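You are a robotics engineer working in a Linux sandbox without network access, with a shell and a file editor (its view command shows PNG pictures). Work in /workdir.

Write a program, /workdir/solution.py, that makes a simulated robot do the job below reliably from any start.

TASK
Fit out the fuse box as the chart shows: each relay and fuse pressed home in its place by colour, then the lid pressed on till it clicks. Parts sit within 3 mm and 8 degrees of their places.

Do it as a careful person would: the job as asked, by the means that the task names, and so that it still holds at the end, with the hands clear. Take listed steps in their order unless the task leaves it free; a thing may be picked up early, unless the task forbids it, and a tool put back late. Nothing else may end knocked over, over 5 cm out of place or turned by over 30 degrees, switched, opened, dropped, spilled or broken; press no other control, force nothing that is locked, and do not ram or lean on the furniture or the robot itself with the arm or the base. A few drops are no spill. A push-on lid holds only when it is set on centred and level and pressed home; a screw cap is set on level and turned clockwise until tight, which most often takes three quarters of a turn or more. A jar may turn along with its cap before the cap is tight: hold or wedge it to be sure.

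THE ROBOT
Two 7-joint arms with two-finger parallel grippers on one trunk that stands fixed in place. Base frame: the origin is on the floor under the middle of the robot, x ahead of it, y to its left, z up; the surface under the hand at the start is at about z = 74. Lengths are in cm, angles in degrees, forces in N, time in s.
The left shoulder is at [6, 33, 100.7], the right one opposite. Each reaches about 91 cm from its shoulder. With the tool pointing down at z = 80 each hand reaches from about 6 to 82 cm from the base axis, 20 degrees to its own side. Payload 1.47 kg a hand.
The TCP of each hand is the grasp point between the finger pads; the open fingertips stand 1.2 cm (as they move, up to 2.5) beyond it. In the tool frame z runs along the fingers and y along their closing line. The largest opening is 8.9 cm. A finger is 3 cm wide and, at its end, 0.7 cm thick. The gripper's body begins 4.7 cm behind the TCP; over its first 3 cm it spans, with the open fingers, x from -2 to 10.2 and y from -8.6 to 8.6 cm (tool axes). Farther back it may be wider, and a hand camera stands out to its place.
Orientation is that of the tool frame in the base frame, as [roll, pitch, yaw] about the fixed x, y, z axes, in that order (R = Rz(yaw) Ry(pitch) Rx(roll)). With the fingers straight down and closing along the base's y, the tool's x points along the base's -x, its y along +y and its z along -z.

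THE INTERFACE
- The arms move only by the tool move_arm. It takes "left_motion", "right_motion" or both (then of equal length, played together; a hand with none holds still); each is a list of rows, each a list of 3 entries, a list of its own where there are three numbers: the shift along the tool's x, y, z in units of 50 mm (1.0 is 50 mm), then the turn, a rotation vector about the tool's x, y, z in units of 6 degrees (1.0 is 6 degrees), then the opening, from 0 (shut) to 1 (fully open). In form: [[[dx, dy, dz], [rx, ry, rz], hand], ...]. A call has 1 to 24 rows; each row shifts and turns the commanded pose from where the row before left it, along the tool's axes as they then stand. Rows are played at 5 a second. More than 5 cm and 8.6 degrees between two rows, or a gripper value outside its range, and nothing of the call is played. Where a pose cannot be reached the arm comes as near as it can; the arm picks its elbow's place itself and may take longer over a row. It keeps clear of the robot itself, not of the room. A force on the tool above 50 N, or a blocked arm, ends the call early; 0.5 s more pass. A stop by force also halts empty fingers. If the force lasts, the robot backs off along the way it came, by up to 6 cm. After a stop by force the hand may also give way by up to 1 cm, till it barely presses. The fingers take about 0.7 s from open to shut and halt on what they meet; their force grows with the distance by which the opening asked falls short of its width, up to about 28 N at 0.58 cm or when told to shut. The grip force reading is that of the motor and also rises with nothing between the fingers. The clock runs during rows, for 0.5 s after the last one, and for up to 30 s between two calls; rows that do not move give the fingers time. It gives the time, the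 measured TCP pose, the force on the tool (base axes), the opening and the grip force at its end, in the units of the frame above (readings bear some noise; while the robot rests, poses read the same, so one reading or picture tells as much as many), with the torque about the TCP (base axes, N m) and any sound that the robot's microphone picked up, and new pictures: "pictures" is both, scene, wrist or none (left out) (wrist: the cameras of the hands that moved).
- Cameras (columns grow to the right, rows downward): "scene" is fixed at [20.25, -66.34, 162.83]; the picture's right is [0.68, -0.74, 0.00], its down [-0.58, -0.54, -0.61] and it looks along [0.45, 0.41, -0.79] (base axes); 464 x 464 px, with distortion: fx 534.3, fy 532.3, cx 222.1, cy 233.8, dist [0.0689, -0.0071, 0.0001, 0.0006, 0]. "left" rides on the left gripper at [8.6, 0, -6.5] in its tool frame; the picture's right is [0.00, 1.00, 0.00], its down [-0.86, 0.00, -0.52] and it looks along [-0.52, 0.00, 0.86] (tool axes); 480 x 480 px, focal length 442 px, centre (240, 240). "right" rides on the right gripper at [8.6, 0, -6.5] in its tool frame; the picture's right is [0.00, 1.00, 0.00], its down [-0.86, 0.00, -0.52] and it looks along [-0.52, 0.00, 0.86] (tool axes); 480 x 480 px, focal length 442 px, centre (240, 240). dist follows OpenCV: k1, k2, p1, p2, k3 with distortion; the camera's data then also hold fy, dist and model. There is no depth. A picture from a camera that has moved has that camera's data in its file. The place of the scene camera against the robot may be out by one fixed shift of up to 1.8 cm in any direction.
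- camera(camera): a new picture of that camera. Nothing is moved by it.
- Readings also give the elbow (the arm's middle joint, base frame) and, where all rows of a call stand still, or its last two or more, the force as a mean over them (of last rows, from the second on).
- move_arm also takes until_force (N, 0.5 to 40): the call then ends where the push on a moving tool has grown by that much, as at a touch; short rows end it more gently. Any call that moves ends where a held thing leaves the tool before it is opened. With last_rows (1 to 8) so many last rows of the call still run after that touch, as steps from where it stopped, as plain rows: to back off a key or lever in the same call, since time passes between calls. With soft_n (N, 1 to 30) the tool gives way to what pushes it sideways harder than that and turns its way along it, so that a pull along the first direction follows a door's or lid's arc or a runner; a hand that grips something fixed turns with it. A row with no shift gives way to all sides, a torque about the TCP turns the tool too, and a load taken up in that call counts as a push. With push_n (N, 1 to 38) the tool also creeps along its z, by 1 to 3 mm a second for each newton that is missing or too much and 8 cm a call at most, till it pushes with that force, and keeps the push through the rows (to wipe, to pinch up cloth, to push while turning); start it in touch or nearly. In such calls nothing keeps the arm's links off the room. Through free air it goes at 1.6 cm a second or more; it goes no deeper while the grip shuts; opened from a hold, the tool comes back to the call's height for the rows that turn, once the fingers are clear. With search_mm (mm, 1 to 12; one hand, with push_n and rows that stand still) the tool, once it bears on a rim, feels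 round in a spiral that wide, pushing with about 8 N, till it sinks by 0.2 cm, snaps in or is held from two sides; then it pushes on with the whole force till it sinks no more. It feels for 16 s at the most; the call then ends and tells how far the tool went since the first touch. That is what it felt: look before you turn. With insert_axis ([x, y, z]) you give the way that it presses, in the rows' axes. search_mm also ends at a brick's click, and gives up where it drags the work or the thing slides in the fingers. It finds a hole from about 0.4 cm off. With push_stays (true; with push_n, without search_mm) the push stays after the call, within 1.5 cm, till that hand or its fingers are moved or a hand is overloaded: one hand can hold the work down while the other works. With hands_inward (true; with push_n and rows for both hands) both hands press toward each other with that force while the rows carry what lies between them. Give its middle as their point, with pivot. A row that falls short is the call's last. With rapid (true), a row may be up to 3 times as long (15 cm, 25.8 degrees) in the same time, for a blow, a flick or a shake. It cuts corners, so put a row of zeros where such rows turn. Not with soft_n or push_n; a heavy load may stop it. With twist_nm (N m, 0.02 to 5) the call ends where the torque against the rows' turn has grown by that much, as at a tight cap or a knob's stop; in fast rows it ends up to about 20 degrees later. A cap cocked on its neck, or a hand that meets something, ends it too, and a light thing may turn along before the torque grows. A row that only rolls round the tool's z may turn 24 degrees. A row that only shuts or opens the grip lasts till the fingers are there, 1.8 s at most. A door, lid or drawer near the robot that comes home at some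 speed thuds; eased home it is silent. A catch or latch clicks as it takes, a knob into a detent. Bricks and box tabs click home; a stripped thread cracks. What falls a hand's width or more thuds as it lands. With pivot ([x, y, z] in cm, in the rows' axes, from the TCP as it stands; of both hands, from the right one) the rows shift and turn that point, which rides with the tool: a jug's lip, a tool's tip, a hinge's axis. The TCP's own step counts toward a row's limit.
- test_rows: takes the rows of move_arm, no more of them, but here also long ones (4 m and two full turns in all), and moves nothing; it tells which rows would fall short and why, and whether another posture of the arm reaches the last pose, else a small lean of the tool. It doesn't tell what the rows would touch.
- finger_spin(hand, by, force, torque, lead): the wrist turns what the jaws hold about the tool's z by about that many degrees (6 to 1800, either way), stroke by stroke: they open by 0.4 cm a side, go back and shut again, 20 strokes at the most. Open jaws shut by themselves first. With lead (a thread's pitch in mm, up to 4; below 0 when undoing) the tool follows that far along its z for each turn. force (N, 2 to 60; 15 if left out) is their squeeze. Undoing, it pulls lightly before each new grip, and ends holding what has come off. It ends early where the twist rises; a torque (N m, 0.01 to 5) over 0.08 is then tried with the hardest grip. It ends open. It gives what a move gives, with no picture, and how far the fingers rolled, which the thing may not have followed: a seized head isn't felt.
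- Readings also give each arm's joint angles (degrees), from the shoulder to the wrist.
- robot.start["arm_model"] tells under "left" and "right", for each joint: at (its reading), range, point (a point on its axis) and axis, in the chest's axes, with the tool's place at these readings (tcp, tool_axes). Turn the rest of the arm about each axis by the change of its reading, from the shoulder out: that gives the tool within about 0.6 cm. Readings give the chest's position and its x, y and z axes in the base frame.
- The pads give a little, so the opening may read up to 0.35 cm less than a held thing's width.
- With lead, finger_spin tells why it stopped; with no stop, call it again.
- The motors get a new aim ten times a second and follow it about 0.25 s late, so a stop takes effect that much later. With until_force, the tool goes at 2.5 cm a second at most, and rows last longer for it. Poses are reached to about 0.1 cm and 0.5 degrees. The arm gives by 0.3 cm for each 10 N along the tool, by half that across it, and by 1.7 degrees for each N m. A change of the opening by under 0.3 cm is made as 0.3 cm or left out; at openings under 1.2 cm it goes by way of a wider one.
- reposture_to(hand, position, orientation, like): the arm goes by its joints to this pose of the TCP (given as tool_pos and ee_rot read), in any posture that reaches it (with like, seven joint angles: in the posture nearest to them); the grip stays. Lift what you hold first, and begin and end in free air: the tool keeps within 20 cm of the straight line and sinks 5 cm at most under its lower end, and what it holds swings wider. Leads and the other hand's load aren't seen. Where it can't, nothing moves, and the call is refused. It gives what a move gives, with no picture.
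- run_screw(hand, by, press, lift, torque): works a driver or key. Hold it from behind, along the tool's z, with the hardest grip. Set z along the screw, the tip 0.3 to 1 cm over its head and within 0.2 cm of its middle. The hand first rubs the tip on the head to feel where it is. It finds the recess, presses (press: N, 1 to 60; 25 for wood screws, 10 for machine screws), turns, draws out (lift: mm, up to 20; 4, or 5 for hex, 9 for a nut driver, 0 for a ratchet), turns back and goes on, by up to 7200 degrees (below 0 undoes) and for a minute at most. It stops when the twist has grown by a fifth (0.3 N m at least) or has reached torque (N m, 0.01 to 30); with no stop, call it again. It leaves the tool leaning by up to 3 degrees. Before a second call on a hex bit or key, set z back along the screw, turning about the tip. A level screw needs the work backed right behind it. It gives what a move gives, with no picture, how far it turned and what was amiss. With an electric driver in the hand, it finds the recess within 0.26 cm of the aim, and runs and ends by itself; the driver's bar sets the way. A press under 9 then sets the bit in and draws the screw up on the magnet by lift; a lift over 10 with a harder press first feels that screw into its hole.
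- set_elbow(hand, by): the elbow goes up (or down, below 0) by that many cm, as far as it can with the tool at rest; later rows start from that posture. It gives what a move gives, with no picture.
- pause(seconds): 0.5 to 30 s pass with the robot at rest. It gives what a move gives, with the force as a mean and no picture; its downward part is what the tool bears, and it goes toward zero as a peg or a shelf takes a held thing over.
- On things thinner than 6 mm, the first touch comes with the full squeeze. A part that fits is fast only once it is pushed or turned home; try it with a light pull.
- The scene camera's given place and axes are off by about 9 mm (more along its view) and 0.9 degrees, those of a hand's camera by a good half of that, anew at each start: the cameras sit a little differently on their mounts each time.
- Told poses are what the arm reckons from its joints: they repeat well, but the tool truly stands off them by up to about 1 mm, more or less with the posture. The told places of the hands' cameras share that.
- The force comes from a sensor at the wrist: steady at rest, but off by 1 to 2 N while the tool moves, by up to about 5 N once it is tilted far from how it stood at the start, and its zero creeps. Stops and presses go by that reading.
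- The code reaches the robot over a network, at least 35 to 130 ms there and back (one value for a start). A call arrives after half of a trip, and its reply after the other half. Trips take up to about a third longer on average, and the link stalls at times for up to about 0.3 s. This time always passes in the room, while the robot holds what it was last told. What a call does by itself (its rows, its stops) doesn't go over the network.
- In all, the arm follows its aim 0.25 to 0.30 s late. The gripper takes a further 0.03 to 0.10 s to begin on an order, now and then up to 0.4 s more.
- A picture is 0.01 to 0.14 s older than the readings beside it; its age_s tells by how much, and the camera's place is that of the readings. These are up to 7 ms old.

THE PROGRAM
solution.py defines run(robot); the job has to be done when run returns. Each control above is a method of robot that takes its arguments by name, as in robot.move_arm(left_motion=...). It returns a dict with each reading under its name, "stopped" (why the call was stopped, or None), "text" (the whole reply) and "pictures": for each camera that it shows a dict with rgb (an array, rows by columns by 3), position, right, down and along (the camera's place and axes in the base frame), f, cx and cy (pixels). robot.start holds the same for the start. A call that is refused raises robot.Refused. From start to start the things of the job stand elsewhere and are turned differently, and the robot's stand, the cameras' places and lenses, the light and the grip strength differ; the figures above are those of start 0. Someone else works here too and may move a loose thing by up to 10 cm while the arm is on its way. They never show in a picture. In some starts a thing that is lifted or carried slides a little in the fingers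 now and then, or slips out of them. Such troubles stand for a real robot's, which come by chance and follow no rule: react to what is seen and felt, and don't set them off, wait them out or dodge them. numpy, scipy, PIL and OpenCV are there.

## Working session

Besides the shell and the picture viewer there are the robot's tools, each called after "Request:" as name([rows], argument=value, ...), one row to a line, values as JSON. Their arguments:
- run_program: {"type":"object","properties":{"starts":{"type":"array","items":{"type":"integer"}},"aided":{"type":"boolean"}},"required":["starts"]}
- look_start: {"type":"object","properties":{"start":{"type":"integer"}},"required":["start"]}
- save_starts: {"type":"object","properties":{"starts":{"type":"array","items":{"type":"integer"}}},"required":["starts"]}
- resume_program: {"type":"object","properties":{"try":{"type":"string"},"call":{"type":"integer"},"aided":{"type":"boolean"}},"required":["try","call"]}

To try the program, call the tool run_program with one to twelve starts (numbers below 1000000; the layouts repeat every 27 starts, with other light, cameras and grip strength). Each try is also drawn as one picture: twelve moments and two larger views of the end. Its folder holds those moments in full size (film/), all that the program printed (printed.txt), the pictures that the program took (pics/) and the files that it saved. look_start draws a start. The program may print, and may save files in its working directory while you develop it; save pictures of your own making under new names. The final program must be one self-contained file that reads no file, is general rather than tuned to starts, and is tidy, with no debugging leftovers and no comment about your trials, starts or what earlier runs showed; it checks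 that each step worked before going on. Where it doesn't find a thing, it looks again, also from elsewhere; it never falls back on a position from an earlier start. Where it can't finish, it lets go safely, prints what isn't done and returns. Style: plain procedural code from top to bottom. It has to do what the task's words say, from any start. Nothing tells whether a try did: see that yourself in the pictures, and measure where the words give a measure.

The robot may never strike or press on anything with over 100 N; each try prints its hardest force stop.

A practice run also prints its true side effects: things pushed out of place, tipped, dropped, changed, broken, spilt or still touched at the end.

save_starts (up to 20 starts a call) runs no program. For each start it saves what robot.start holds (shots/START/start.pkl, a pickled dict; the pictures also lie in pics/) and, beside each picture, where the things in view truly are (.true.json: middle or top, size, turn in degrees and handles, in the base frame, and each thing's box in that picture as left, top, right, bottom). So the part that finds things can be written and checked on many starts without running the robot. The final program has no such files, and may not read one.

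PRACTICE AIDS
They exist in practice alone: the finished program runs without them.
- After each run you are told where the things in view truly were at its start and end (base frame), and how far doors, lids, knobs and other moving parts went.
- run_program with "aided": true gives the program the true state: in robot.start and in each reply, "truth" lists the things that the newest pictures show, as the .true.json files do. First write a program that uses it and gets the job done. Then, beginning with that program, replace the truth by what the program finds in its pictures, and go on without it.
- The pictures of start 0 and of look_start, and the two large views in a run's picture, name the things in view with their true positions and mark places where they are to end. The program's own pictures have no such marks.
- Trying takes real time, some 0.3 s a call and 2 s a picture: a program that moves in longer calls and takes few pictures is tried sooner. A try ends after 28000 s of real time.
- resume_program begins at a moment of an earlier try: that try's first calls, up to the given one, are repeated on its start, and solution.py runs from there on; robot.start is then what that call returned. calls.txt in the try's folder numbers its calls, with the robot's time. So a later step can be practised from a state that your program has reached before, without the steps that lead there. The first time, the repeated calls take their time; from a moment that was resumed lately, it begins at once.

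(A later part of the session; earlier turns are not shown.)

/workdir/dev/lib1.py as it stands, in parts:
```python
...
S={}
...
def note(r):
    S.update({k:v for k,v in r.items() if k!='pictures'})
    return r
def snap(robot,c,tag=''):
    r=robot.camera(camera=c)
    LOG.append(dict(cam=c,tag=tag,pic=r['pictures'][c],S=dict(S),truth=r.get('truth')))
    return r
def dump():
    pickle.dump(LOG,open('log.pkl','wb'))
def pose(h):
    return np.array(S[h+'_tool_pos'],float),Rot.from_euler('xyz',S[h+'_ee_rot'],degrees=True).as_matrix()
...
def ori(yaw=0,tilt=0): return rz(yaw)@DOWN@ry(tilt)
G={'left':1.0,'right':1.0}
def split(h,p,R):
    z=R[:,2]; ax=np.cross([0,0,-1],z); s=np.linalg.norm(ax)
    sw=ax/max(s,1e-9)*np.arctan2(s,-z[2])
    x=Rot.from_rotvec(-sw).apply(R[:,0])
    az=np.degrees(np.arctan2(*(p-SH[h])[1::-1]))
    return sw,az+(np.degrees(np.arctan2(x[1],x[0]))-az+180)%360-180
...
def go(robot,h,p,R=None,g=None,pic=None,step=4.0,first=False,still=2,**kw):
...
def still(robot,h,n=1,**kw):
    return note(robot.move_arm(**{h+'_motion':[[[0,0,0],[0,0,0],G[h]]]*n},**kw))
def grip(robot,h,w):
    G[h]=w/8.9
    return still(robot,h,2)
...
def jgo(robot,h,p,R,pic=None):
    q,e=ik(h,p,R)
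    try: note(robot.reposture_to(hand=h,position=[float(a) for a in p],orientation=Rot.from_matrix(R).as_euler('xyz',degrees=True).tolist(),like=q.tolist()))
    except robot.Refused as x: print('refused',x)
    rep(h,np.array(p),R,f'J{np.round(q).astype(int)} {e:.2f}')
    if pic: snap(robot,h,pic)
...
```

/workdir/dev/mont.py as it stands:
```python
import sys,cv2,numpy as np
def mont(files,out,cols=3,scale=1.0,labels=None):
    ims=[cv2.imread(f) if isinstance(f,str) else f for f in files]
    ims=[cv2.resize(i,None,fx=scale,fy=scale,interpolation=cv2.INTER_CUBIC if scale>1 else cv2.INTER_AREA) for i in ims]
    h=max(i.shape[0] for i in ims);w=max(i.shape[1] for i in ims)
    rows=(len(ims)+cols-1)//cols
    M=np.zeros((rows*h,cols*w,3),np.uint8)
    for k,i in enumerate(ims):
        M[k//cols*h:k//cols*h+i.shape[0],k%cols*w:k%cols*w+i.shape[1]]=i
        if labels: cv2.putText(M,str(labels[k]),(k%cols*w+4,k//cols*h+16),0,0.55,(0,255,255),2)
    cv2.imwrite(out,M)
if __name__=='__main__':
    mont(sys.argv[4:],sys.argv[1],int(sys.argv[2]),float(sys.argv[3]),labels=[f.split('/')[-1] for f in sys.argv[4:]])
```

View /workdir/v/a.png

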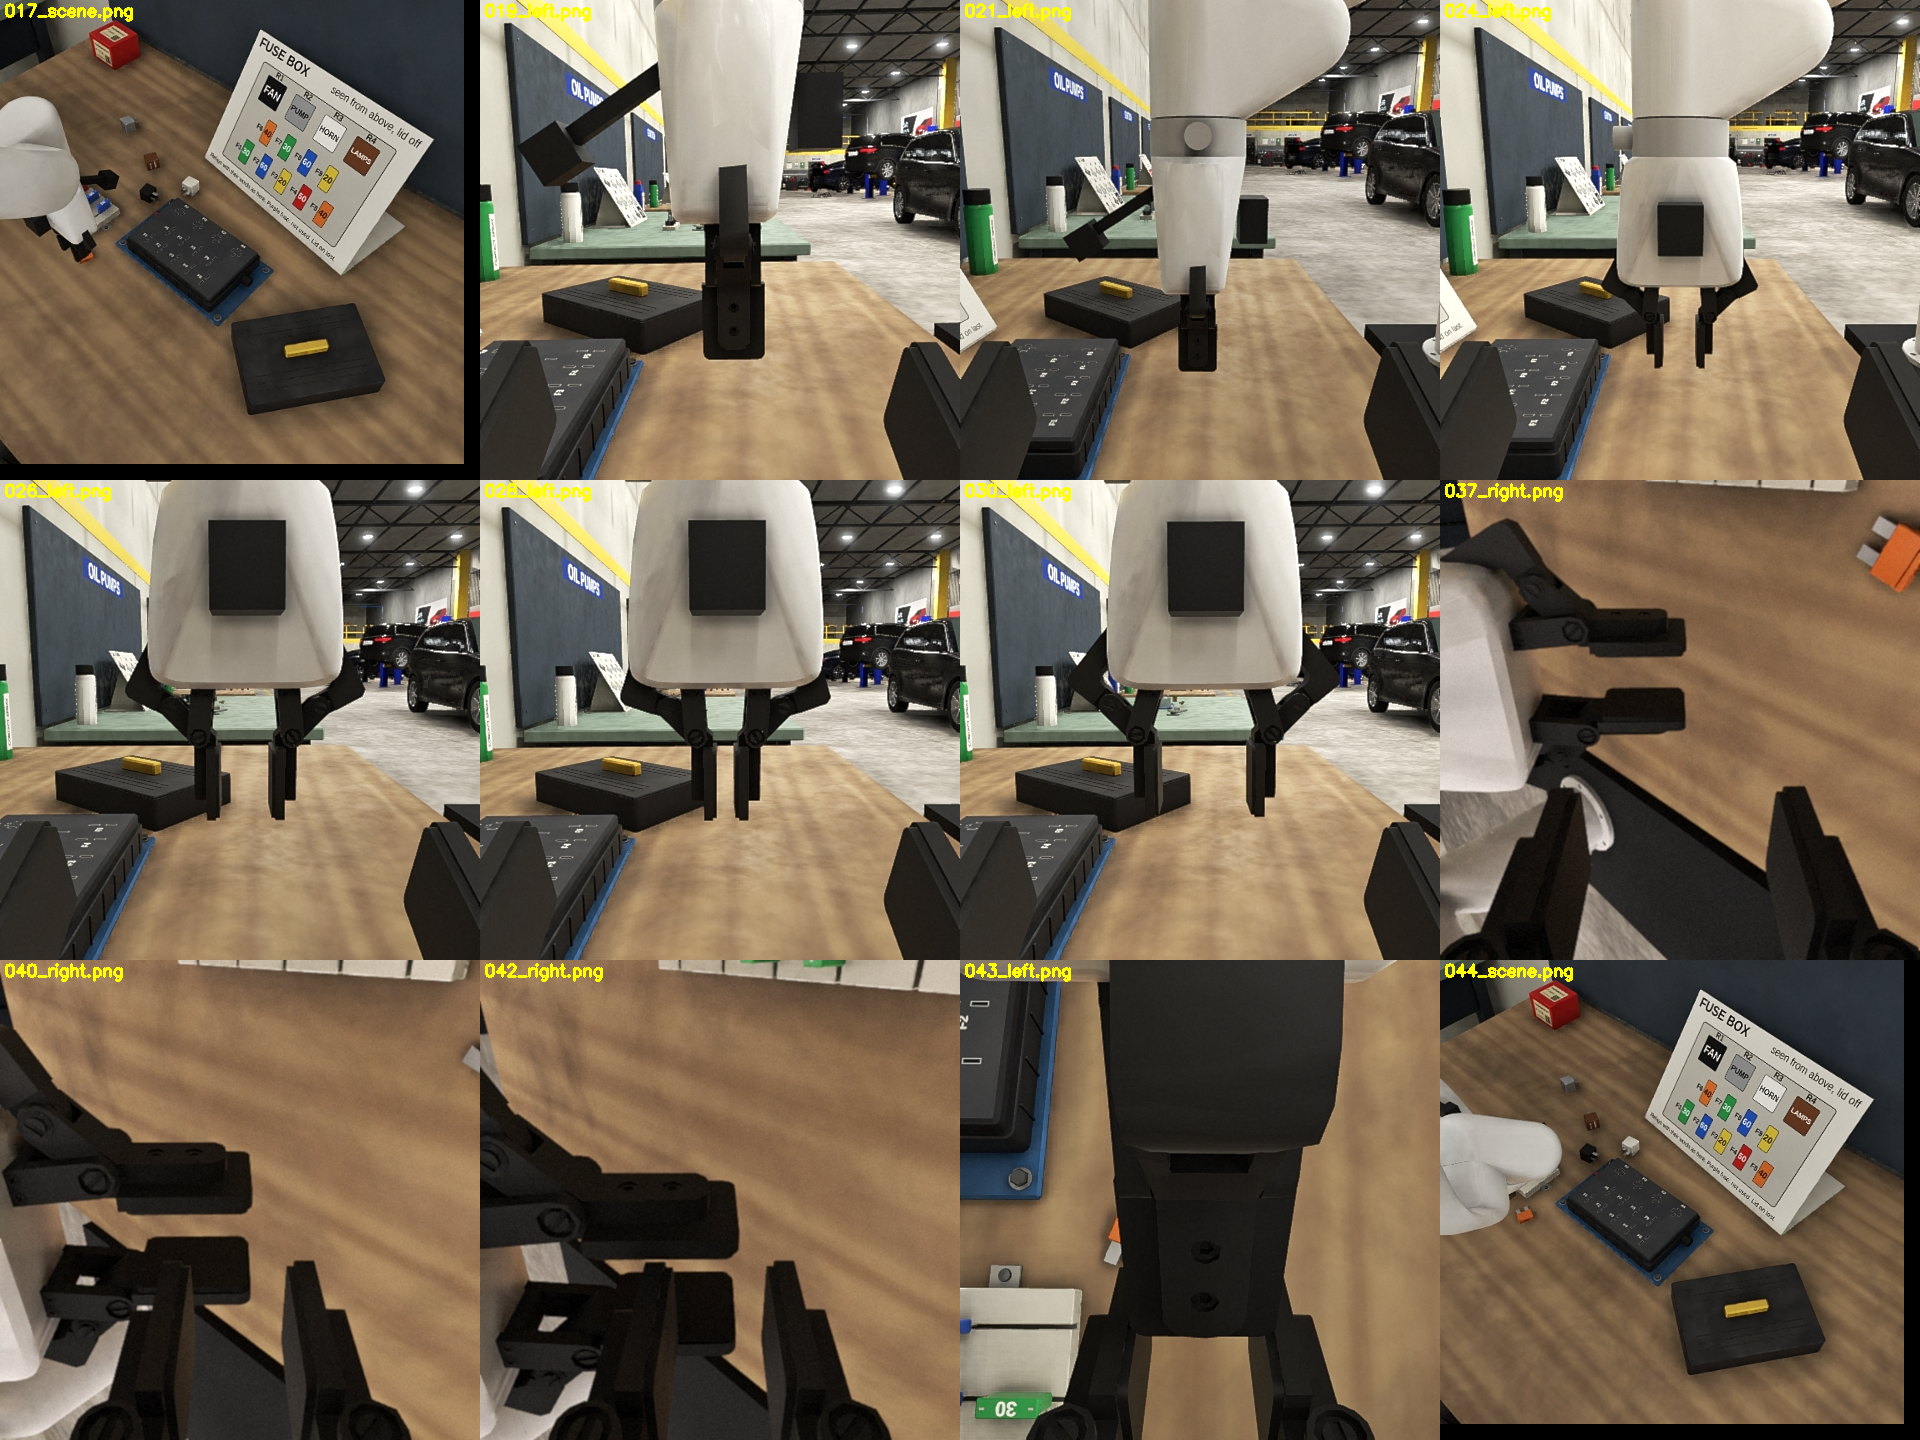

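```bash
cd /workdir; cat > dev/ba0.py <<'E'
import pickle,numpy as np,cv2,sys
sys.path.insert(0,'dev')
from mont import mont
from scipy.spatial.transform import Rotation as Rot
from scipy.optimize import least_squares
np.set_printoptions(precision=3,suppress=True,linewidth=160)
L=[l for r in ('004','005') for l in pickle.load(open(f'runs/{r}_start0/log.pkl','rb')) if l['tag']=='box' and (r=='005' or l['cam']=='right')]
def cam(l,e=np.zeros(6)):
    p=l['pic'];R=np.array([p['right'],p['down'],p['along']]).T
    return p['position']+R@e[:3],R@Rot.from_rotvec(e[3:6]).as_matrix(),p['f'],p['cx'],p['cy']
def proj(c,X):
    q=(X-c[0])@c[1];return q[...,:2]/q[...,2:]*c[2]+[c[3]-.5,c[4]-.5]
def back(c,uv,z):
    d=np.c_[(uv-[c[3]-.5,c[4]-.5])/c[2],np.ones(len(uv))]@c[1].T
    return c[0]+d*((z-c[0][2])/d[:,2:])
def rect(l,c,z,s=50):
    x,y=np.meshgrid(71-np.arange(16*s)/s,-7-np.arange(24*s)/s,indexing='ij')
    uv=proj(c,np.dstack([x,y,0*x+z])).astype(np.float32)
    return cv2.remap(l['pic']['rgb'][...,::-1].copy(),uv[...,0],uv[...,1],cv2.INTER_CUBIC)
if __name__=='__main__':
    print({k:v for k,v in L[0]['pic'].items() if k!='rgb'})
    for l in L:
        h=l['cam'];R=Rot.from_euler('xyz',l['S'][h+'_ee_rot'],degrees=True).as_matrix();c=cam(l)
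        print(h,R.T@(c[0]-l['S'][h+'_tool_pos']),(R.T@c[1]).ravel())
    mont([rect(L[i],cam(L[i]),77.5) for i in (0,1)],'v/a.png',1,0.8)
E
python3 dev/ba0.py; python3 - <<'E'
import pickle,numpy as np
from scipy.spatial.transform import Rotation as Rot
np.set_printoptions(precision=2,suppress=True,linewidth=160)
for i in range(0,40,3):
    s=pickle.load(open(f'/workdir/shots/{i}/start.pkl','rb'))
    o=''
    for h in ('left','right'):
        p=s['pictures'][h];R=Rot.from_euler('xyz',s[h+'_ee_rot'],degrees=True).as_matrix()
        o+=f"{R.T@(p['position']-s[h+'_tool_pos'])} {R.T@p['along']} {p['f']} {p['rgb'].shape[:2]} {p.get('dist','')} {np.round(s[h+'_tool_pos'])} {s[h+'_width']}|"
    print(i,o,s['chest position'][2])
E
```

```text
{'position': array([ 63.16, -18.93, 101.33]), 'right': array([ 0.003, -1.   ,  0.004]), 'down': array([-1.   , -0.003,  0.009]), 'along': array([-0.009, -0.004, -1.   ]), 'f': 442.5, 'cx': 240.0, 'cy': 240.0, 'age_s': 0.054}
right [ 8.625  0.034 -6.412] [-0.    -0.856 -0.516  1.    -0.     0.001 -0.001 -0.516  0.856]
right [ 8.622  0.017 -6.417] [ 0.    -0.856 -0.517  1.     0.     0.    -0.    -0.517  0.856]
right [ 8.611  0.05  -6.421] [ 0.    -0.856 -0.516  1.    -0.     0.001 -0.001 -0.516  0.856]
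right [ 8.634  0.025 -6.426] [ 0.001 -0.856 -0.516  1.     0.001 -0.001  0.001 -0.516  0.856]
right [ 8.615  0.043 -6.408] [ 0.    -0.857 -0.516  1.     0.001 -0.001  0.001 -0.516  0.856]
right [ 8.642  0.055 -6.407] [-0.    -0.856 -0.517  1.    -0.     0.    -0.    -0.517  0.856]
right [ 8.646  0.021 -6.42 ] [-0.    -0.856 -0.517  1.    -0.     0.001 -0.001 -0.517  0.856]
left [ 8.769  0.019 -6.349] [-0.    -0.856 -0.516  1.     0.    -0.     0.    -0.516  0.856]
left [ 8.776 -0.008 -6.314] [-0.    -0.856 -0.518  1.    -0.     0.    -0.    -0.518  0.856]
left [ 8.76  -0.076 -6.329] [ 0.003 -0.856 -0.518  1.     0.002  0.002 -0.    -0.518  0.856]
0 [ 8.78 -0.02 -6.33] [-0.52  0.    0.86] 442.5 (480, 480)  [ 43.  16. 105.] 8.88|[ 8.65  0.04 -6.4 ] [-0.52  0.    0.86] 442.5 (480, 480)  [ 37. -14. 108.] 8.88| 100.69
3 [ 8.75 -0.02 -6.33] [-0.52 -0.    0.86] 442.5 (480, 480)  [ 41.  21. 103.] 8.88|[ 8.63  0.03 -6.45] [-0.52  0.    0.86] 442.5 (480, 480)  [ 43. -17. 106.] 8.88| 100.71
6 [ 8.76  0.03 -6.34] [-0.52  0.    0.86] 442.5 (480, 480)  [ 49.  26. 100.] 8.87|[ 8.62  0.05 -6.4 ] [-0.52  0.    0.86] 442.5 (480, 480)  [ 46.  -7. 105.] 8.87| 100.68
9 [ 8.86 -0.   -6.29] [-0.52 -0.    0.86] 442.5 (480, 480)  [ 39.  26. 110.] 8.88|[ 8.63  0.02 -6.42] [-0.52  0.    0.86] 442.5 (480, 480)  [ 39.  -5. 107.] 8.88| 100.69
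12 [ 8.77 -0.   -6.32] [-0.52  0.    0.86] 442.5 (480, 480)  [ 41.  22. 106.] 8.87|[ 8.61  0.06 -6.44] [-0.52  0.    0.86] 442.5 (480, 480)  [ 44. -15. 103.] 8.87| 100.7
15 [ 8.77  0.   -6.34] [-0.52  0.    0.86] 442.5 (480, 480)  [ 41.  21. 102.] 8.88|[ 8.64  0.01 -6.42] [-0.52  0.    0.86] 442.5 (480, 480)  [ 42. -20. 105.] 8.88| 100.71
18 [ 8.78 -0.02 -6.35] [-0.52  0.    0.86] 442.5 (480, 480)  [ 39.  24. 106.] 8.88|[ 8.62  0.03 -6.44] [-0.52 -0.    0.86] 442.5 (480, 480)  [ 37. -14. 110.] 8.88| 100.71
21 [ 8.75 -0.02 -6.34] [-0.52  0.    0.86] 442.5 (480, 480)  [ 37.  13. 110.] 8.89|[ 8.6   0.04 -6.45] [-0.52  0.    0.86] 442.5 (480, 480)  [ 42. -19. 107.] 8.89| 100.7
24 [ 8.77 -0.04 -6.33] [-0.52 -0.    0.86] 442.5 (480, 480)  [ 34.  18. 110.] 8.88|[ 8.61  0.03 -6.42] [-0.52 -0.    0.86] 442.5 (480, 480)  [ 38. -10. 110.] 8.88| 100.69
27 [ 8.73  0.02 -6.36] [-0.52 -0.    0.86] 442.5 (480, 480)  [49. 22. 99.] 8.89|[ 8.63  0.04 -6.44] [-0.52 -0.    0.86] 442.5 (480, 480)  [ 35. -18. 110.] 8.89| 100.69
30 [ 8.79  0.03 -6.36] [-0.52  0.    0.86] 442.5 (480, 480)  [ 41.  21. 105.] 8.87|[ 8.66  0.05 -6.42] [-0.52  0.    0.86] 442.5 (480, 480)  [ 44. -13. 100.] 8.87| 100.69
33 [ 8.79 -0.01 -6.33] [-0.52  0.    0.86] 442.5 (480, 480)  [ 40.  31. 107.] 8.88|[ 8.64  0.05 -6.42] [-0.52  0.    0.86] 442.5 (480, 480)  [ 38.  -9. 109.] 8.88| 100.7
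36 [ 8.78 -0.03 -6.33] [-0.52 -0.    0.86] 442.5 (480, 480)  [ 41.  22. 110.] 8.89|[ 8.58  0.05 -6.41] [-0.52 -0.    0.86] 442.5 (480, 480)  [ 52.  -8. 105.] 8.89| 100.69
39 [ 8.77  0.02 -6.33] [-0.52 -0.    0.86] 442.5 (480, 480)  [ 43.  17. 108.] 8.89|[ 8.64  0.03 -6.4 ] [-0.52  0.    0.86] 442.5 (480, 480)  [ 43. -17. 103.] 8.89| 100.68
```

View /workdir/v/a.png

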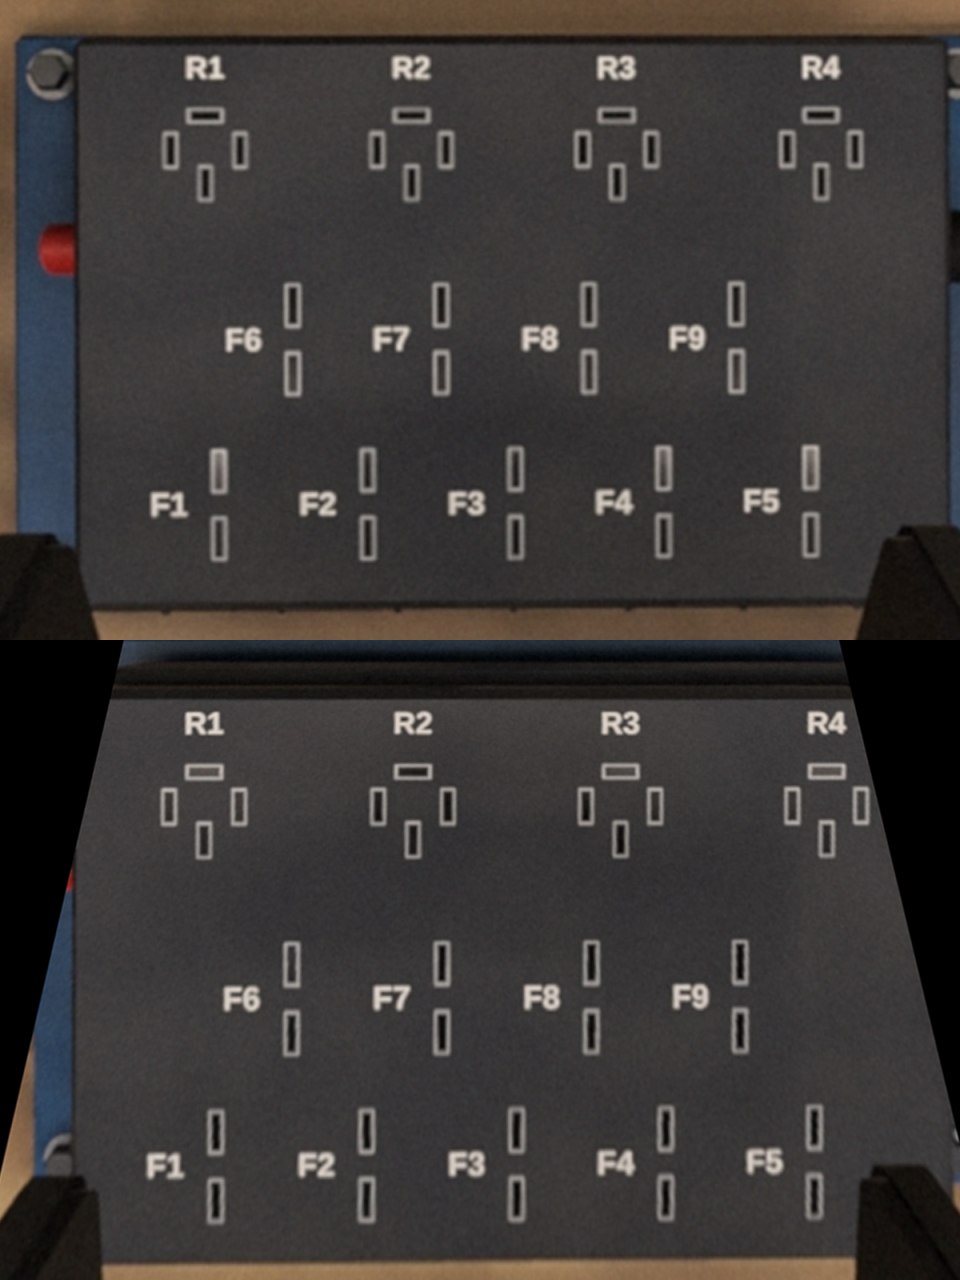

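```bash
cd /workdir; cat > dev/ba1.py <<'E'
from ba0 import *
# slots: x,y,halfx,halfy
SL=[]
for x,ys in ((-4.4,np.arange(5)*-3.6+7.2),(-0.4,np.arange(4)*-3.6+5.4)):
    for y in ys:
        for d in (-.82,.82): SL.append((x+d,y,.5,.17))
for y in (7.5,2.5,-2.5,-7.5):
    for dx,dy,a,b in ((.84,0,.15,.41),(-.82,0,.41,.15),(0,.84,.41,.15),(0,-.84,.41,.15)): SL.append((4.2+dx,y+dy,a,b))
SL=np.array(SL)
def rz(a): return Rot.from_euler('z',a).as_matrix()
def W(b,P): return np.c_[P,np.zeros(len(P))]@rz(b[3]).T+b[:3]
def meas(l,c,b,rad):
    g=l['pic']['rgb'].astype(np.float32).mean(2);out=[]
    for i,(x,y,a,bb) in enumerate(SL):
        st=.02
        na,nb,nr=int((a+.2)/st),int((bb+.2)/st),int(rad/st)
        X,Y=np.meshgrid(np.arange(-na-nr,na+nr+1)*st,np.arange(-nb-nr,nb+nr+1)*st,indexing='ij')
        uv=proj(c,W(b,np.c_[X.ravel()+x,Y.ravel()+y])).reshape(*X.shape,2).astype(np.float32)
        if uv.min()<0 or uv.max()>479: continue
        im=cv2.remap(g,uv[...,0],uv[...,1],cv2.INTER_CUBIC)
        d=np.maximum(abs(X)-a,abs(Y)-bb)[nr:-nr,nr:-nr]
        T=np.exp(-d**2/2/.04**2).astype(np.float32)
        m=cv2.matchTemplate(im,T,cv2.TM_CCOEFF_NORMED)
        k,j=np.unravel_index(m.argmax(),m.shape)
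        if m.max()<.55 or k in(0,2*nr) or j in (0,2*nr): continue
        pk=lambda a,b,c:(a-c)/2/(a-2*b+c)
        dx=(k-nr+pk(*m[k-1:k+2,j]))*st;dy=(j-nr+pk(*m[k,j-1:j+2]))*st
        out.append((i,*proj(c,W(b,np.array([[x+dx,y+dy]])))[0],m.max()))
    return np.array(out)
b=np.array([62.9,-19.8,78.15,0]);E={'left':np.zeros(6),'right':np.zeros(6)}
for it,rad in enumerate((.7,.3,.15,.15)):
    M=[meas(l,cam(l,E[l['cam']]),b,rad) for l in L]
    def f(x,ret=False):
        P=SL[:,:2]+x[16:].reshape(-1,2)
        r=[(proj(cam(l,x[4:10] if l['cam']=='left' else x[10:16]),W(x[:4],P[m[:,0].astype(int)]))-m[:,1:3]) for l,m in zip(L,M)]
        if ret:return r
        return np.r_[np.concatenate(r).ravel(),x[16:]*(100 if it<3 else 1),x[4:16]*np.tile([.3,.3,.3,20,20,20],2)]
    s=least_squares(f,np.r_[b,E['left'],E['right'],np.zeros(68)],loss='soft_l1');x=s.x
    b=x[:4];E={'left':x[4:10],'right':x[10:16]}
    print(b,E,np.std(s.fun))
for r,m in zip(f(x,True),M): print(len(r),r.mean(0),r.std(0),m[:,3].mean())
print((SL[:,:2]+x[16:].reshape(-1,2)).T)
mont([rect(L[0],cam(L[0],E['right']),b[2])],'v/a.png',1,1)
E
cd /workdir; PYTHONPATH=dev python3 dev/ba1.py
```

```text
Traceback (most recent call last):
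  File "/workdir/dev/ba1.py", line 1, in <module>
    from ba0 import *
  File "/workdir/dev/ba0.py", line 1, in <module>
    import pickle,numpy as np,cv2,sys
ModuleNotFoundError: No module named 'cv2'
```

```bash
cd /workdir; python3 dev/ba1.py
```

```text
[ 62.987 -19.985  78.419  -0.   ] {'left': array([ 0.049, -0.051, -0.497,  0.   , -0.002, -0.002]), 'right': array([-0.114, -0.017, -0.26 ,  0.001,  0.011,  0.004])} 0.2052641264957767
[ 62.987 -19.985  78.419  -0.   ] {'left': array([ 0.053, -0.049, -0.497,  0.   , -0.002, -0.002]), 'right': array([-0.114, -0.015, -0.26 ,  0.001,  0.011,  0.004])} 0.2071649276045999
[ 62.987 -19.985  78.42   -0.   ] {'left': array([ 0.048, -0.056, -0.5  ,  0.   , -0.002, -0.002]), 'right': array([-0.114, -0.016, -0.261,  0.001,  0.011,  0.004])} 0.2084627222845972
[ 62.986 -19.985  78.422  -0.   ] {'left': array([ 0.056, -0.082, -0.506, -0.001, -0.002, -0.002]), 'right': array([-0.111, -0.017, -0.263,  0.001,  0.011,  0.005])} 0.17931168524472638
34 [0.035 0.024] [0.065 0.078] 0.9062676885548759
33 [ 0.212 -0.17 ] [0.112 0.064] 0.9211105613997488
32 [-0.085 -0.269] [0.05  0.067] 0.9003507420420647
32 [0.058 0.238] [0.025 0.048] 0.9012328386306763
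28 [-0.239  0.073] [0.026 0.095] 0.9179024419614247
34 [-0.084  0.264] [0.09  0.211] 0.9052222511347603
25 [ 0.102 -0.168] [0.06  0.075] 0.8906682014465332
34 [-0.308  0.056] [0.099 0.061] 0.8987242544398588
33 [0.096 0.009] [0.118 0.128] 0.9070798303141738
34 [ 0.19  -0.063] [0.118 0.087] 0.8883371090187746
[[-5.227 -3.579 -5.226 -3.579 -5.226 -3.579 -5.225 -3.578 -5.226 -3.577 -1.224  0.423 -1.223  0.423 -1.224  0.422 -1.224  0.422  5.035  3.401  4.2    4.2
   5.034  3.401  4.199  4.198  5.032  3.4    4.197  4.196  5.027  3.399  4.197  4.194]
 [ 7.2    7.199  3.598  3.598 -0.002 -0.001 -3.603 -3.602 -7.202 -7.199  5.4    5.399  1.798  1.798 -1.8   -1.801 -5.398 -5.398  7.498  7.498  8.335  6.661
   2.498  2.498  3.335  1.662 -2.5   -2.501 -1.664 -3.336 -7.487 -7.495 -6.661 -8.324]]
```

```bash
cd /workdir; cat >> dev/lib1.py <<'E'
def fine(robot,h,p,R,tol=.025):
    import io,contextlib
    with contextlib.redirect_stdout(io.StringIO()):
        for i in range(3):
            go(robot,h,p,R)
            if np.abs(pose(h)[0]-p).max()<tol:break
def rel(robot,h,d,n=1,pad=0,**kw):
    R=pose(h)[1]
    return note(robot.move_arm(**{h+'_motion':[[(R.T@np.array(d,float)/n/5).tolist(),[0,0,0],G[h]]]*n+[[[0,0,0],[0,0,0],G[h]]]*pad},**kw))
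def tr(robot,h,name,near,tag=''):
    r=snap(robot,h,tag)
    T=[t for t in r['truth'] if name in t['name']]
    if T:
        t=min(T,key=lambda t:np.linalg.norm(np.array(t['centre'][:2])-near[:2]));print('  true',t['name'],t['centre'],t['yaw'],t['tilt'],t['foot_top_z'])
def short(h,tag):
    print(tag,pose(h)[0],S[h+'_force'],S[h+'_width'],S[h+'_gripper_force'],[l[:110] for l in S['text'].split('\n') if not l.startswith(('left_','right_','chest','t:','left joints','right joints','stopped in row'))] or '')
E
cat > dev/e3.py <<'E'
def run(robot):
    note(robot.start);h='right';R=ori(0,0)
    jgo(robot,'left',[35,35,100],ori(0,0))
    jgo(robot,h,[58.8,1.3,86],R); grip(robot,h,2.2)
    fine(robot,h,[58.8,1.3,78.9],R); grip(robot,h,0); short(h,'grip')
    for i in range(3): rel(robot,h,[0,0,.3],1,2); short(h,'lift')
    go(robot,h,[58.8,1.3,86],R); tr(robot,h,'blue',pose(h)[0],'heldfuse')
    go(robot,h,[62.6,-21.8,86],R)
    for dx,dy in ((0,.25),(0,.18),(0,.12),(0,.06),(0,-.06),(0,-.12),(0,-.18),(.25,0),(.15,0),(-.15,0),(-.25,0),(0,0)):
        fine(robot,h,[62.6+dx,-21.8+dy,83.2],R)
        rel(robot,h,[0,0,-1.5],15,until_force=3);short(h,f'{dx} {dy}')
        rel(robot,h,[0,0,83.3-pose(h)[0][2]],4)
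    fine(robot,h,[62.6,-21.8,83.0],R);tr(robot,h,'blue',pose(h)[0],'heldfuse')
    for i in range(12):
        rel(robot,h,[0,0,-.2],1,2);short(h,'in')
        if S[h+'_force'][2]>35:break
    tr(robot,h,'blue',pose(h)[0])
    grip(robot,h,2);go(robot,h,[62.6,-21.8,86],R);tr(robot,h,'blue',pose(h)[0],'seated')
    dump()
E
cat dev/lib1.py dev/e3.py > solution.py
```

```text
(no output)
```

Request:
run_program(starts=[0], aided=true)

```text
start 0: the program ran to its end; ended at 122 s after 86 calls; force stops 0; side effects: none; picture: runs/006_start0/film.png
truly, at the start (base frame, cm): green fuse middle [54.2, 8.5, 76.1], turned 90.0 degrees; blue fuse middle [58.8, 4.9, 76.1], turned 90.0 degrees; yellow fuse middle [54.2, 15.7, 76.1], turned 90.0 degrees; red fuse middle [58.8, 8.5, 76.1], turned 90.0 degrees; orange fuse middle [49.1, -3.5, 74.4], turned 70.0 degrees; orange fuse middle [59.7, 15.7, 76.1], turned 90.0 degrees; green fuse middle [54.2, 4.9, 76.1], turned 90.0 degrees; blue fuse middle [58.8, 1.3, 76.1], turned 90.0 degrees; yellow fuse middle [54.2, 12.1, 76.1], turned 90.0 degrees; black relay middle [68.3, -2.4, 75.4], turned -80.0 degrees; grey relay middle [80.8, 17.8, 75.4], turned -15.0 degrees; white relay middle [75.3, -7.1, 75.4], turned -174.0 degrees; brown relay middle [75.6, 5.2, 75.4], turned 64.0 degrees; fuse box lid middle [59.7, -49.2, 77.1], turned 142.0 degrees; purple fuse middle [58.8, 12.1, 76.1], turned 90.0 degrees
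truly, at the end (base frame, cm): green fuse middle [54.2, 8.5, 76.1], turned 90.0 degrees; blue fuse middle [58.8, 4.9, 76.1], turned 90.0 degrees; yellow fuse middle [54.2, 15.7, 76.1], turned 90.0 degrees; red fuse middle [58.8, 8.5, 76.1], turned 90.0 degrees; orange fuse middle [49.1, -3.5, 74.4], turned 70.0 degrees; orange fuse middle [59.7, 15.7, 76.1], turned 90.0 degrees; green fuse middle [54.2, 4.9, 76.1], turned 90.0 degrees; blue fuse middle [62.6, -21.8, 78.9], turned 90.0 degrees; yellow fuse middle [54.2, 12.1, 76.1], turned 90.0 degrees; black relay middle [68.3, -2.4, 75.4], turned -80.0 degrees; grey relay middle [80.8, 17.8, 75.4], turned -15.0 degrees; brown relay middle [75.6, 5.2, 75.4], turned 64.0 degrees; fuse box lid middle [59.7, -49.2, 77.1], turned 142.0 degrees; fuse chart middle [91.4, -24.8, 87.3], turned -99.0 degrees; purple fuse middle [58.8, 12.1, 76.1], turned 90.0 degrees
J[ -4 -37   0 144   0  73  -4] 0.00 l t 3.7 [ 35.02  34.99 100.  ] err [ 0.02 -0.01  0.  ] [-0.1  0.1 -0.1] F [0.0, 0.0, 0.0] w 8.88 q [ -5 -37   1 144   0  73  -4] 
J[33 37  0 83  0 60 33] 0.00 r t 8.0 [58.75  1.31 85.98] err [-0.05  0.01 -0.02] [ 0.  -0.1  0.1] F [0.1, 0.0, -0.4] w 8.88 q [33 37  0 83  0 60 33] 
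grip [58.77  1.39 78.91] [-0.1, 0.0, -0.1] 0.88 27.3 
lift [58.79  1.4  79.21] [0.1, -0.1, -0.1] 0.88 28.1 
lift [58.78  1.38 79.5 ] [0.0, 0.0, -0.2] 0.88 27.8 
lift [58.77  1.37 79.78] [0.1, 0.0, -0.3] 0.88 27.9 
 r t 19.9 [58.81  1.31 86.11] err [0.01 0.01 0.11] [0.1 0.  0.1] F [0.1, 0.1, 0.0] w 0.88 q [33 37  0 83  0 60 33] 
  true blue fuse [58.8, 1.3, 83.4] 90.0 1 [81.6, 85.1]
 r t 22.1 [ 62.65 -21.89  85.88] err [ 0.05 -0.09 -0.12] [ 0.1 -0.1  0.1] F [0.2, -0.2, 0.0] w 0.88 q [14 27 -4 99  2 54 10] 
0 0.25 [ 62.62 -21.52  82.87] [-0.1, 0.1, 0.6] 0.88 27.9 
0 0.18 [ 62.6  -21.66  82.8 ] [0.1, -0.4, 0.6] 0.88 27.7 
0 0.12 [ 62.71 -21.75  82.68] [0.1, -0.2, 0.3] 0.88 28.0 
0 0.06 [ 62.62 -21.71  82.53] [1.2, 0.1, -0.5] 0.88 27.6 
0 -0.06 [ 62.61 -21.83  82.75] [0.0, 0.7, -0.1] 0.88 27.5 
0 -0.12 [ 62.68 -21.97  82.85] [0.3, 0.1, 0.3] 0.88 27.9 
0 -0.18 [ 62.62 -21.92  82.85] [0.0, 0.1, 0.2] 0.88 28.3 
0.25 0 [ 62.84 -21.76  82.84] [-0.2, 0.1, 0.2] 0.88 27.7 
0.15 0 [ 62.75 -21.81  82.76] [0.0, -0.1, 0.3] 0.88 27.8 
-0.15 0 [ 62.51 -21.78  82.71] [0.8, 0.1, 0.3] 0.88 27.7 
-0.25 0 [ 62.33 -21.8   82.87] [0.3, 0.1, 0.4] 0.88 27.8 
0 0 [ 62.61 -21.78  82.53] [1.1, 0.6, 0.4] 0.88 27.7 
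  true blue fuse [62.6, -21.8, 80.3] 90.0 0 [78.5, 82.0]
in [ 62.62 -21.81  82.78] [0.0, 0.2, 0.2] 0.88 27.7 
in [ 62.63 -21.77  82.65] [0.2, 0.4, 1.3] 0.88 28.1 
in [ 62.65 -21.77  82.58] [-1.2, 0.1, 3.5] 0.88 28.0 
in [ 62.65 -21.78  82.49] [-1.9, 0.1, 5.2] 0.88 27.7 
in [ 62.64 -21.77  82.25] [-1.9, -0.2, 5.3] 0.88 27.8 
in [ 62.64 -21.77  82.22] [-2.8, -0.4, 7.2] 0.88 28.6 
in [ 62.66 -21.77  82.18] [-4.5, -0.7, 10.0] 0.88 27.9 
in [ 62.66 -21.76  82.11] [-6.0, -1.2, 12.7] 0.88 28.2 
in [ 62.66 -21.76  82.06] [-7.3, -1.3, 15.2] 0.88 28.0 
in [ 62.66 -21.76  82.01] [-8.3, -1.4, 17.2] 0.88 27.7 
in [ 62.66 -21.77  81.63] [-7.4, -1.2, 14.9] 0.88 28.2 ['heard: snap']
in [ 62.66 -21.77  81.61] [-9.5, -1.5, 17.9] 0.88 28.6 
  true blue fuse [62.6, -21.8, 78.9] 90.0 0 [77.1, 80.6]
 r t 121.8 [ 62.53 -21.88  85.  ] err [-0.07 -0.08 -1.  ] [-0.2 -0.   0.1] F [0.1, -0.3, 0.2] w 1.96 q [ 14  27  -3 100   2  53  10] 
  true blue fuse [62.6, -21.8, 78.9] 90.0 0 [77.1, 80.6]
```

```bash
cd /workdir; cat > dev/e3.py <<'E'
import io,contextlib
def quiet(f,*a,**k):
    with contextlib.redirect_stdout(io.StringIO()): return f(*a,**k)
def run(robot):
    note(robot.start);h='right'
    quiet(jgo,robot,'left',[35,45,100],ori(0,0))
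    for name,src,dst,off,tilt,kw in (
      ('blue',(58.8,1.3),(62.6,-21.8),(0,.25),0,dict(push_n=25,search_mm=4)),
      ('blue',(58.8,4.9),(62.6,-25.4),(.25,-.15),0,dict(push_n=25,search_mm=4)),
      ('green',(54.2,4.9),(62.6,-18.2),(.08,.08),0,dict(push_n=25,soft_n=2)),
      ('green',(54.2,8.5),(62.6,-14.6),(0,0),0,dict(push_n=25,search_mm=3)),
      ('red',(58.8,8.5),(58.6,-23.6),(0,.2),25,dict(push_n=25,search_mm=4)),
      ('yellow',(54.2,12.1),(58.6,-20),(.2,0),40,dict(push_n=25,search_mm=4)),
      ('yellow',(54.2,15.7),(58.6,-16.4),(0,0),40,dict(push_n=25,soft_n=2)),
      ):
        R=ori(0,tilt);s,c=np.sin(np.radians(tilt)),np.cos(np.radians(tilt))
        d=np.array([0,0,.6])-R@np.array([-1.1*min(1,tilt/30),0,2.1])+[0,0,.4]
        p=np.array([*src,75.7])+d
        quiet(jgo,robot,h,p+[0,0,7],R); grip(robot,h,2.2)
        fine(robot,h,p,R); grip(robot,h,0)
        rel(robot,h,[0,0,7],7)
        p=np.array([dst[0]+off[0],dst[1]+off[1],78.4])+d
        quiet(go,robot,h,p+[0,0,4.5],R)
        fine(robot,h,p+[0,0,1.6],R);snap(robot,h,'heldfuse')
        print(name,off,tilt,kw,'home',p);t=S['t']
        if tilt: kw['insert_axis']=(R.T@[0,0,-1]).tolist()
        try: still(robot,h,10,**kw)
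        except robot.Refused as e: print(e)
        print('  ',round(S['t']-t,1),pose(h)[0],S[h+'_force'],[l for l in S['text'].split('\n') if not l.startswith(('left_','right_','chest','t:','left joints','right joints'))],[k for k in S if not k.startswith(('left','right','chest'))])
        tr(robot,h,name,dst)
        for i in range(3):
            f=np.array(S[h+'_force'])
            if np.linalg.norm(f)<3:break
            rel(robot,h,[0,0,f[2]*.07],2,1);short(h,'   ease')
        grip(robot,h,2);quiet(go,robot,h,p+[0,0,6],R);tr(robot,h,name,dst,'seated')
    dump()
E
cat dev/lib1.py dev/e3.py > solution.py
```

```text
(no output)
```

Request:
run_program(starts=[0], aided=true)

```text
start 0: the program ran to its end; ended at 176 s after 125 calls; force stops 0; side effects: none; picture: runs/007_start0/film.png
truly, at the start (base frame, cm): green fuse middle [54.2, 8.5, 76.1], turned 90.0 degrees; blue fuse middle [58.8, 4.9, 76.1], turned 90.0 degrees; yellow fuse middle [54.2, 15.7, 76.1], turned 90.0 degrees; red fuse middle [58.8, 8.5, 76.1], turned 90.0 degrees; orange fuse middle [49.1, -3.5, 74.4], turned 70.0 degrees; orange fuse middle [59.7, 15.7, 76.1], turned 90.0 degrees; green fuse middle [54.2, 4.9, 76.1], turned 90.0 degrees; blue fuse middle [58.8, 1.3, 76.1], turned 90.0 degrees; yellow fuse middle [54.2, 12.1, 76.1], turned 90.0 degrees; black relay middle [68.3, -2.4, 75.4], turned -80.0 degrees; grey relay middle [80.8, 17.8, 75.4], turned -15.0 degrees; white relay middle [75.3, -7.1, 75.4], turned -174.0 degrees; brown relay middle [75.6, 5.2, 75.4], turned 64.0 degrees; fuse box lid middle [59.7, -49.2, 77.1], turned 142.0 degrees; purple fuse middle [58.8, 12.1, 76.1], turned 90.0 degrees
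truly, at the end (base frame, cm): green fuse middle [62.6, -14.6, 78.9], turned 90.0 degrees; blue fuse middle [62.6, -25.4, 78.9], turned 90.0 degrees; yellow fuse middle [58.6, -16.4, 79.3], turned 90.0 degrees; red fuse middle [58.6, -23.6, 79.0], turned 90.0 degrees; orange fuse middle [49.1, -3.5, 74.4], turned 70.0 degrees; orange fuse middle [59.7, 15.7, 76.1], turned 90.0 degrees; green fuse middle [62.6, -18.2, 78.9], turned 90.0 degrees; blue fuse middle [62.6, -21.8, 78.9], turned 90.0 degrees; yellow fuse middle [58.6, -20.0, 78.9], turned 90.0 degrees; black relay middle [68.3, -2.4, 75.4], turned -80.0 degrees; grey relay middle [80.8, 17.8, 75.4], turned -15.0 degrees; white relay middle [75.3, -7.1, 75.4], turned -174.0 degrees; brown relay middle [75.6, 5.2, 75.4], turned 64.0 degrees; fuse box lid middle [59.7, -49.2, 77.1], turned 142.0 degrees; purple fuse middle [58.8, 12.1, 76.1], turned 90.0 degrees; fuse chart middle [91.4, -24.8, 87.3], turned -99.0 degrees
.48] [6.9, 1.7, 0.8] 0.88 28.2 
   ease [ 62.6  -18.19  81.48] [7.9, 2.0, -0.7] 0.88 27.9 
  true green fuse [62.6, -18.2, 78.9] 90.0 0 [77.2, 80.6]
green (0, 0) 0 {'push_n': 25, 'search_mm': 3} home [ 62.6 -14.6  81.5]
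   4.6 [ 62.6  -14.59  81.49] [0.7, 0.1, 0.0] ['the right tool went since the first touch: [0.0, 0.05, -0.75]', 'heard: snap', 'stopped in row 10 (right hand): it sank and bears again, or is held from two sides; the commanded pose is now the measured one'] ['stopped', 'text', 't', 'truth', 'arm_model', 'the right tool went since the first touch', 'heard', 'stopped in row 10 (right hand)']
  true green fuse [62.6, -14.6, 78.9] 90.0 0 [77.1, 80.6]
  true green fuse [62.6, -14.6, 78.9] 90.0 0 [77.1, 80.6]
red (0, 0.2) 25 {'push_n': 25, 'search_mm': 4} home [ 58.54 -23.4   81.69]
   4.9 [ 58.58 -23.58  81.92] [2.2, 0.9, -3.9] ['the right tool went since the first touch: [-0.16, -0.17, -1.1]', 'stopped in row 10 (right hand): it sank and bears again, or is held from two sides; the commanded pose is now the measured one'] ['stopped', 'text', 't', 'truth', 'arm_model', 'the right tool went since the first touch', 'heard', 'stopped in row 10 (right hand)']
  true red fuse [58.6, -23.6, 79.0] 90.0 0 [77.3, 80.7]
   ease [ 58.58 -23.58  81.92] [-2.1, -0.2, 2.1] 0.88 28.4 
  true red fuse [58.6, -23.6, 79.0] 90.0 0 [77.3, 80.7]
yellow (0.2, 0) 40 {'push_n': 25, 'search_mm': 4} home [ 58.29 -20.    81.72]
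   5.1 [ 58.12 -20.02  81.72] [-2.1, 0.4, 0.7] ['the right tool went since the first touch: [-0.28, -0.03, -1.29]', 'heard: snap', 'stopped in row 10 (right hand): it sank and bears again, or is held from two sides; the commanded pose is now the measured one'] ['stopped', 'text', 't', 'truth', 'arm_model', 'the right tool went since the first touch', 'heard', 'stopped in row 10 (right hand)']
  true yellow fuse [58.6, -20.0, 78.9] 90.0 1 [77.1, 80.6]
  true yellow fuse [58.6, -20.0, 78.9] 90.0 1 [77.1, 80.6]
yellow (0, 0) 40 {'push_n': 25, 'soft_n': 2} home [ 58.09 -16.4   81.72]
   2.7 [ 58.19 -16.42  81.99] [-3.4, -0.6, 23.5] [] ['stopped', 'text', 't', 'truth', 'arm_model', 'the right tool went since the first touch', 'heard', 'stopped in row 10 (right hand)']
  true yellow fuse [58.7, -16.4, 79.3] 90.0 2 [77.5, 81.0]
   ease [ 58.16 -16.4   82.07] [6.6, 1.6, -6.3] 0.88 28.1 
   ease [ 58.14 -16.4   82.08] [3.0, 0.3, 2.6] 0.88 27.7 
   ease [ 58.14 -16.4   82.08] [3.8, 0.4, 0.4] 0.88 27.7 
  true yellow fuse [58.6, -16.4, 79.3] 90.0 1 [77.6, 81.1]
```

```bash
cd /workdir; R=$(ls -d runs/* | tail -1); head -17 $R/printed.txt | cut -c1-500
```

```text
blue (0, 0.25) 0 {'push_n': 25, 'search_mm': 4} home [ 62.6  -21.55  81.5 ]
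   3.5 [ 62.64 -21.71  81.54] [0.9, 0.1, 0.3] ['the right tool went since the first touch: [-0.01, -0.01, -1.01]', 'heard: snap', 'stopped in row 10 (right hand): it sank and bears again, or is held from two sides; the commanded pose is now the measured one'] ['stopped', 'text', 't', 'truth', 'arm_model', 'the right tool went since the first touch', 'heard', 'stopped in row 10 (right hand)']
  true blue fuse [62.6, -21.7, 78.9] 90.0 1 [77.1, 80.6]
  true blue fuse [62.6, -21.8, 78.9] 90.0 0 [77.1, 80.6]
blue (0.25, -0.15) 0 {'push_n': 25, 'search_mm': 4} home [ 62.85 -25.55  81.5 ]
   3.9 [ 62.69 -25.44  81.46] [-0.4, 0.2, 1.4] ['the right tool went since the first touch: [-0.13, 0.13, -1.22]', 'heard: snap', 'stopped in row 10 (right hand): it sank and bears again, or is held from two sides; the commanded pose is now the measured one'] ['stopped', 'text', 't', 'truth', 'arm_model', 'the right tool went since the first touch', 'heard', 'stopped in row 10 (right hand)']
  true blue fuse [62.6, -25.4, 78.9] 90.0 1 [77.1, 80.6]
  true blue fuse [62.6, -25.4, 78.9] 90.0 1 [77.1, 80.6]
green (0.08, 0.08) 0 {'push_n': 25, 'soft_n': 2} home [ 62.68 -18.12  81.5 ]
   2.7 [ 62.64 -18.16  81.47] [-4.2, -1.8, 24.9] ['heard: snap'] ['stopped', 'text', 't', 'truth', 'arm_model', 'the right tool went since the first touch', 'heard', 'stopped in row 10 (right hand)']
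  true green fuse [62.6, -18.2, 78.9] 90.0 1 [77.1, 80.6]
   ease [ 62.59 -18.19  81.48] [10.7, 2.4, -3.4] 0.88 27.9 
   ease [ 62.6  -18.19  81.48] [6.9, 1.7, 0.8] 0.88 28.2 
   ease [ 62.6  -18.19  81.48] [7.9, 2.0, -0.7] 0.88 27.9 
  true green fuse [62.6, -18.2, 78.9] 90.0 0 [77.2, 80.6]
green (0, 0) 0 {'push_n': 25, 'search_mm': 3} home [ 62.6 -14.6  81.5]
   4.6 [ 62.6  -14.59  81.49] [0.7, 0.1, 0.0] ['the right tool went since the first touch: [0.0, 0.05, -0.75]', 'heard: snap', 'stopped in row 10 (right hand): it sank and bears again, or is held from two sides; the commanded pose is now the measured one'] ['stopped', 'text', 't', 'truth', 'arm_model', 'the right tool went since the first touch', 'heard', 'stopped in row 10 (right hand)']
```

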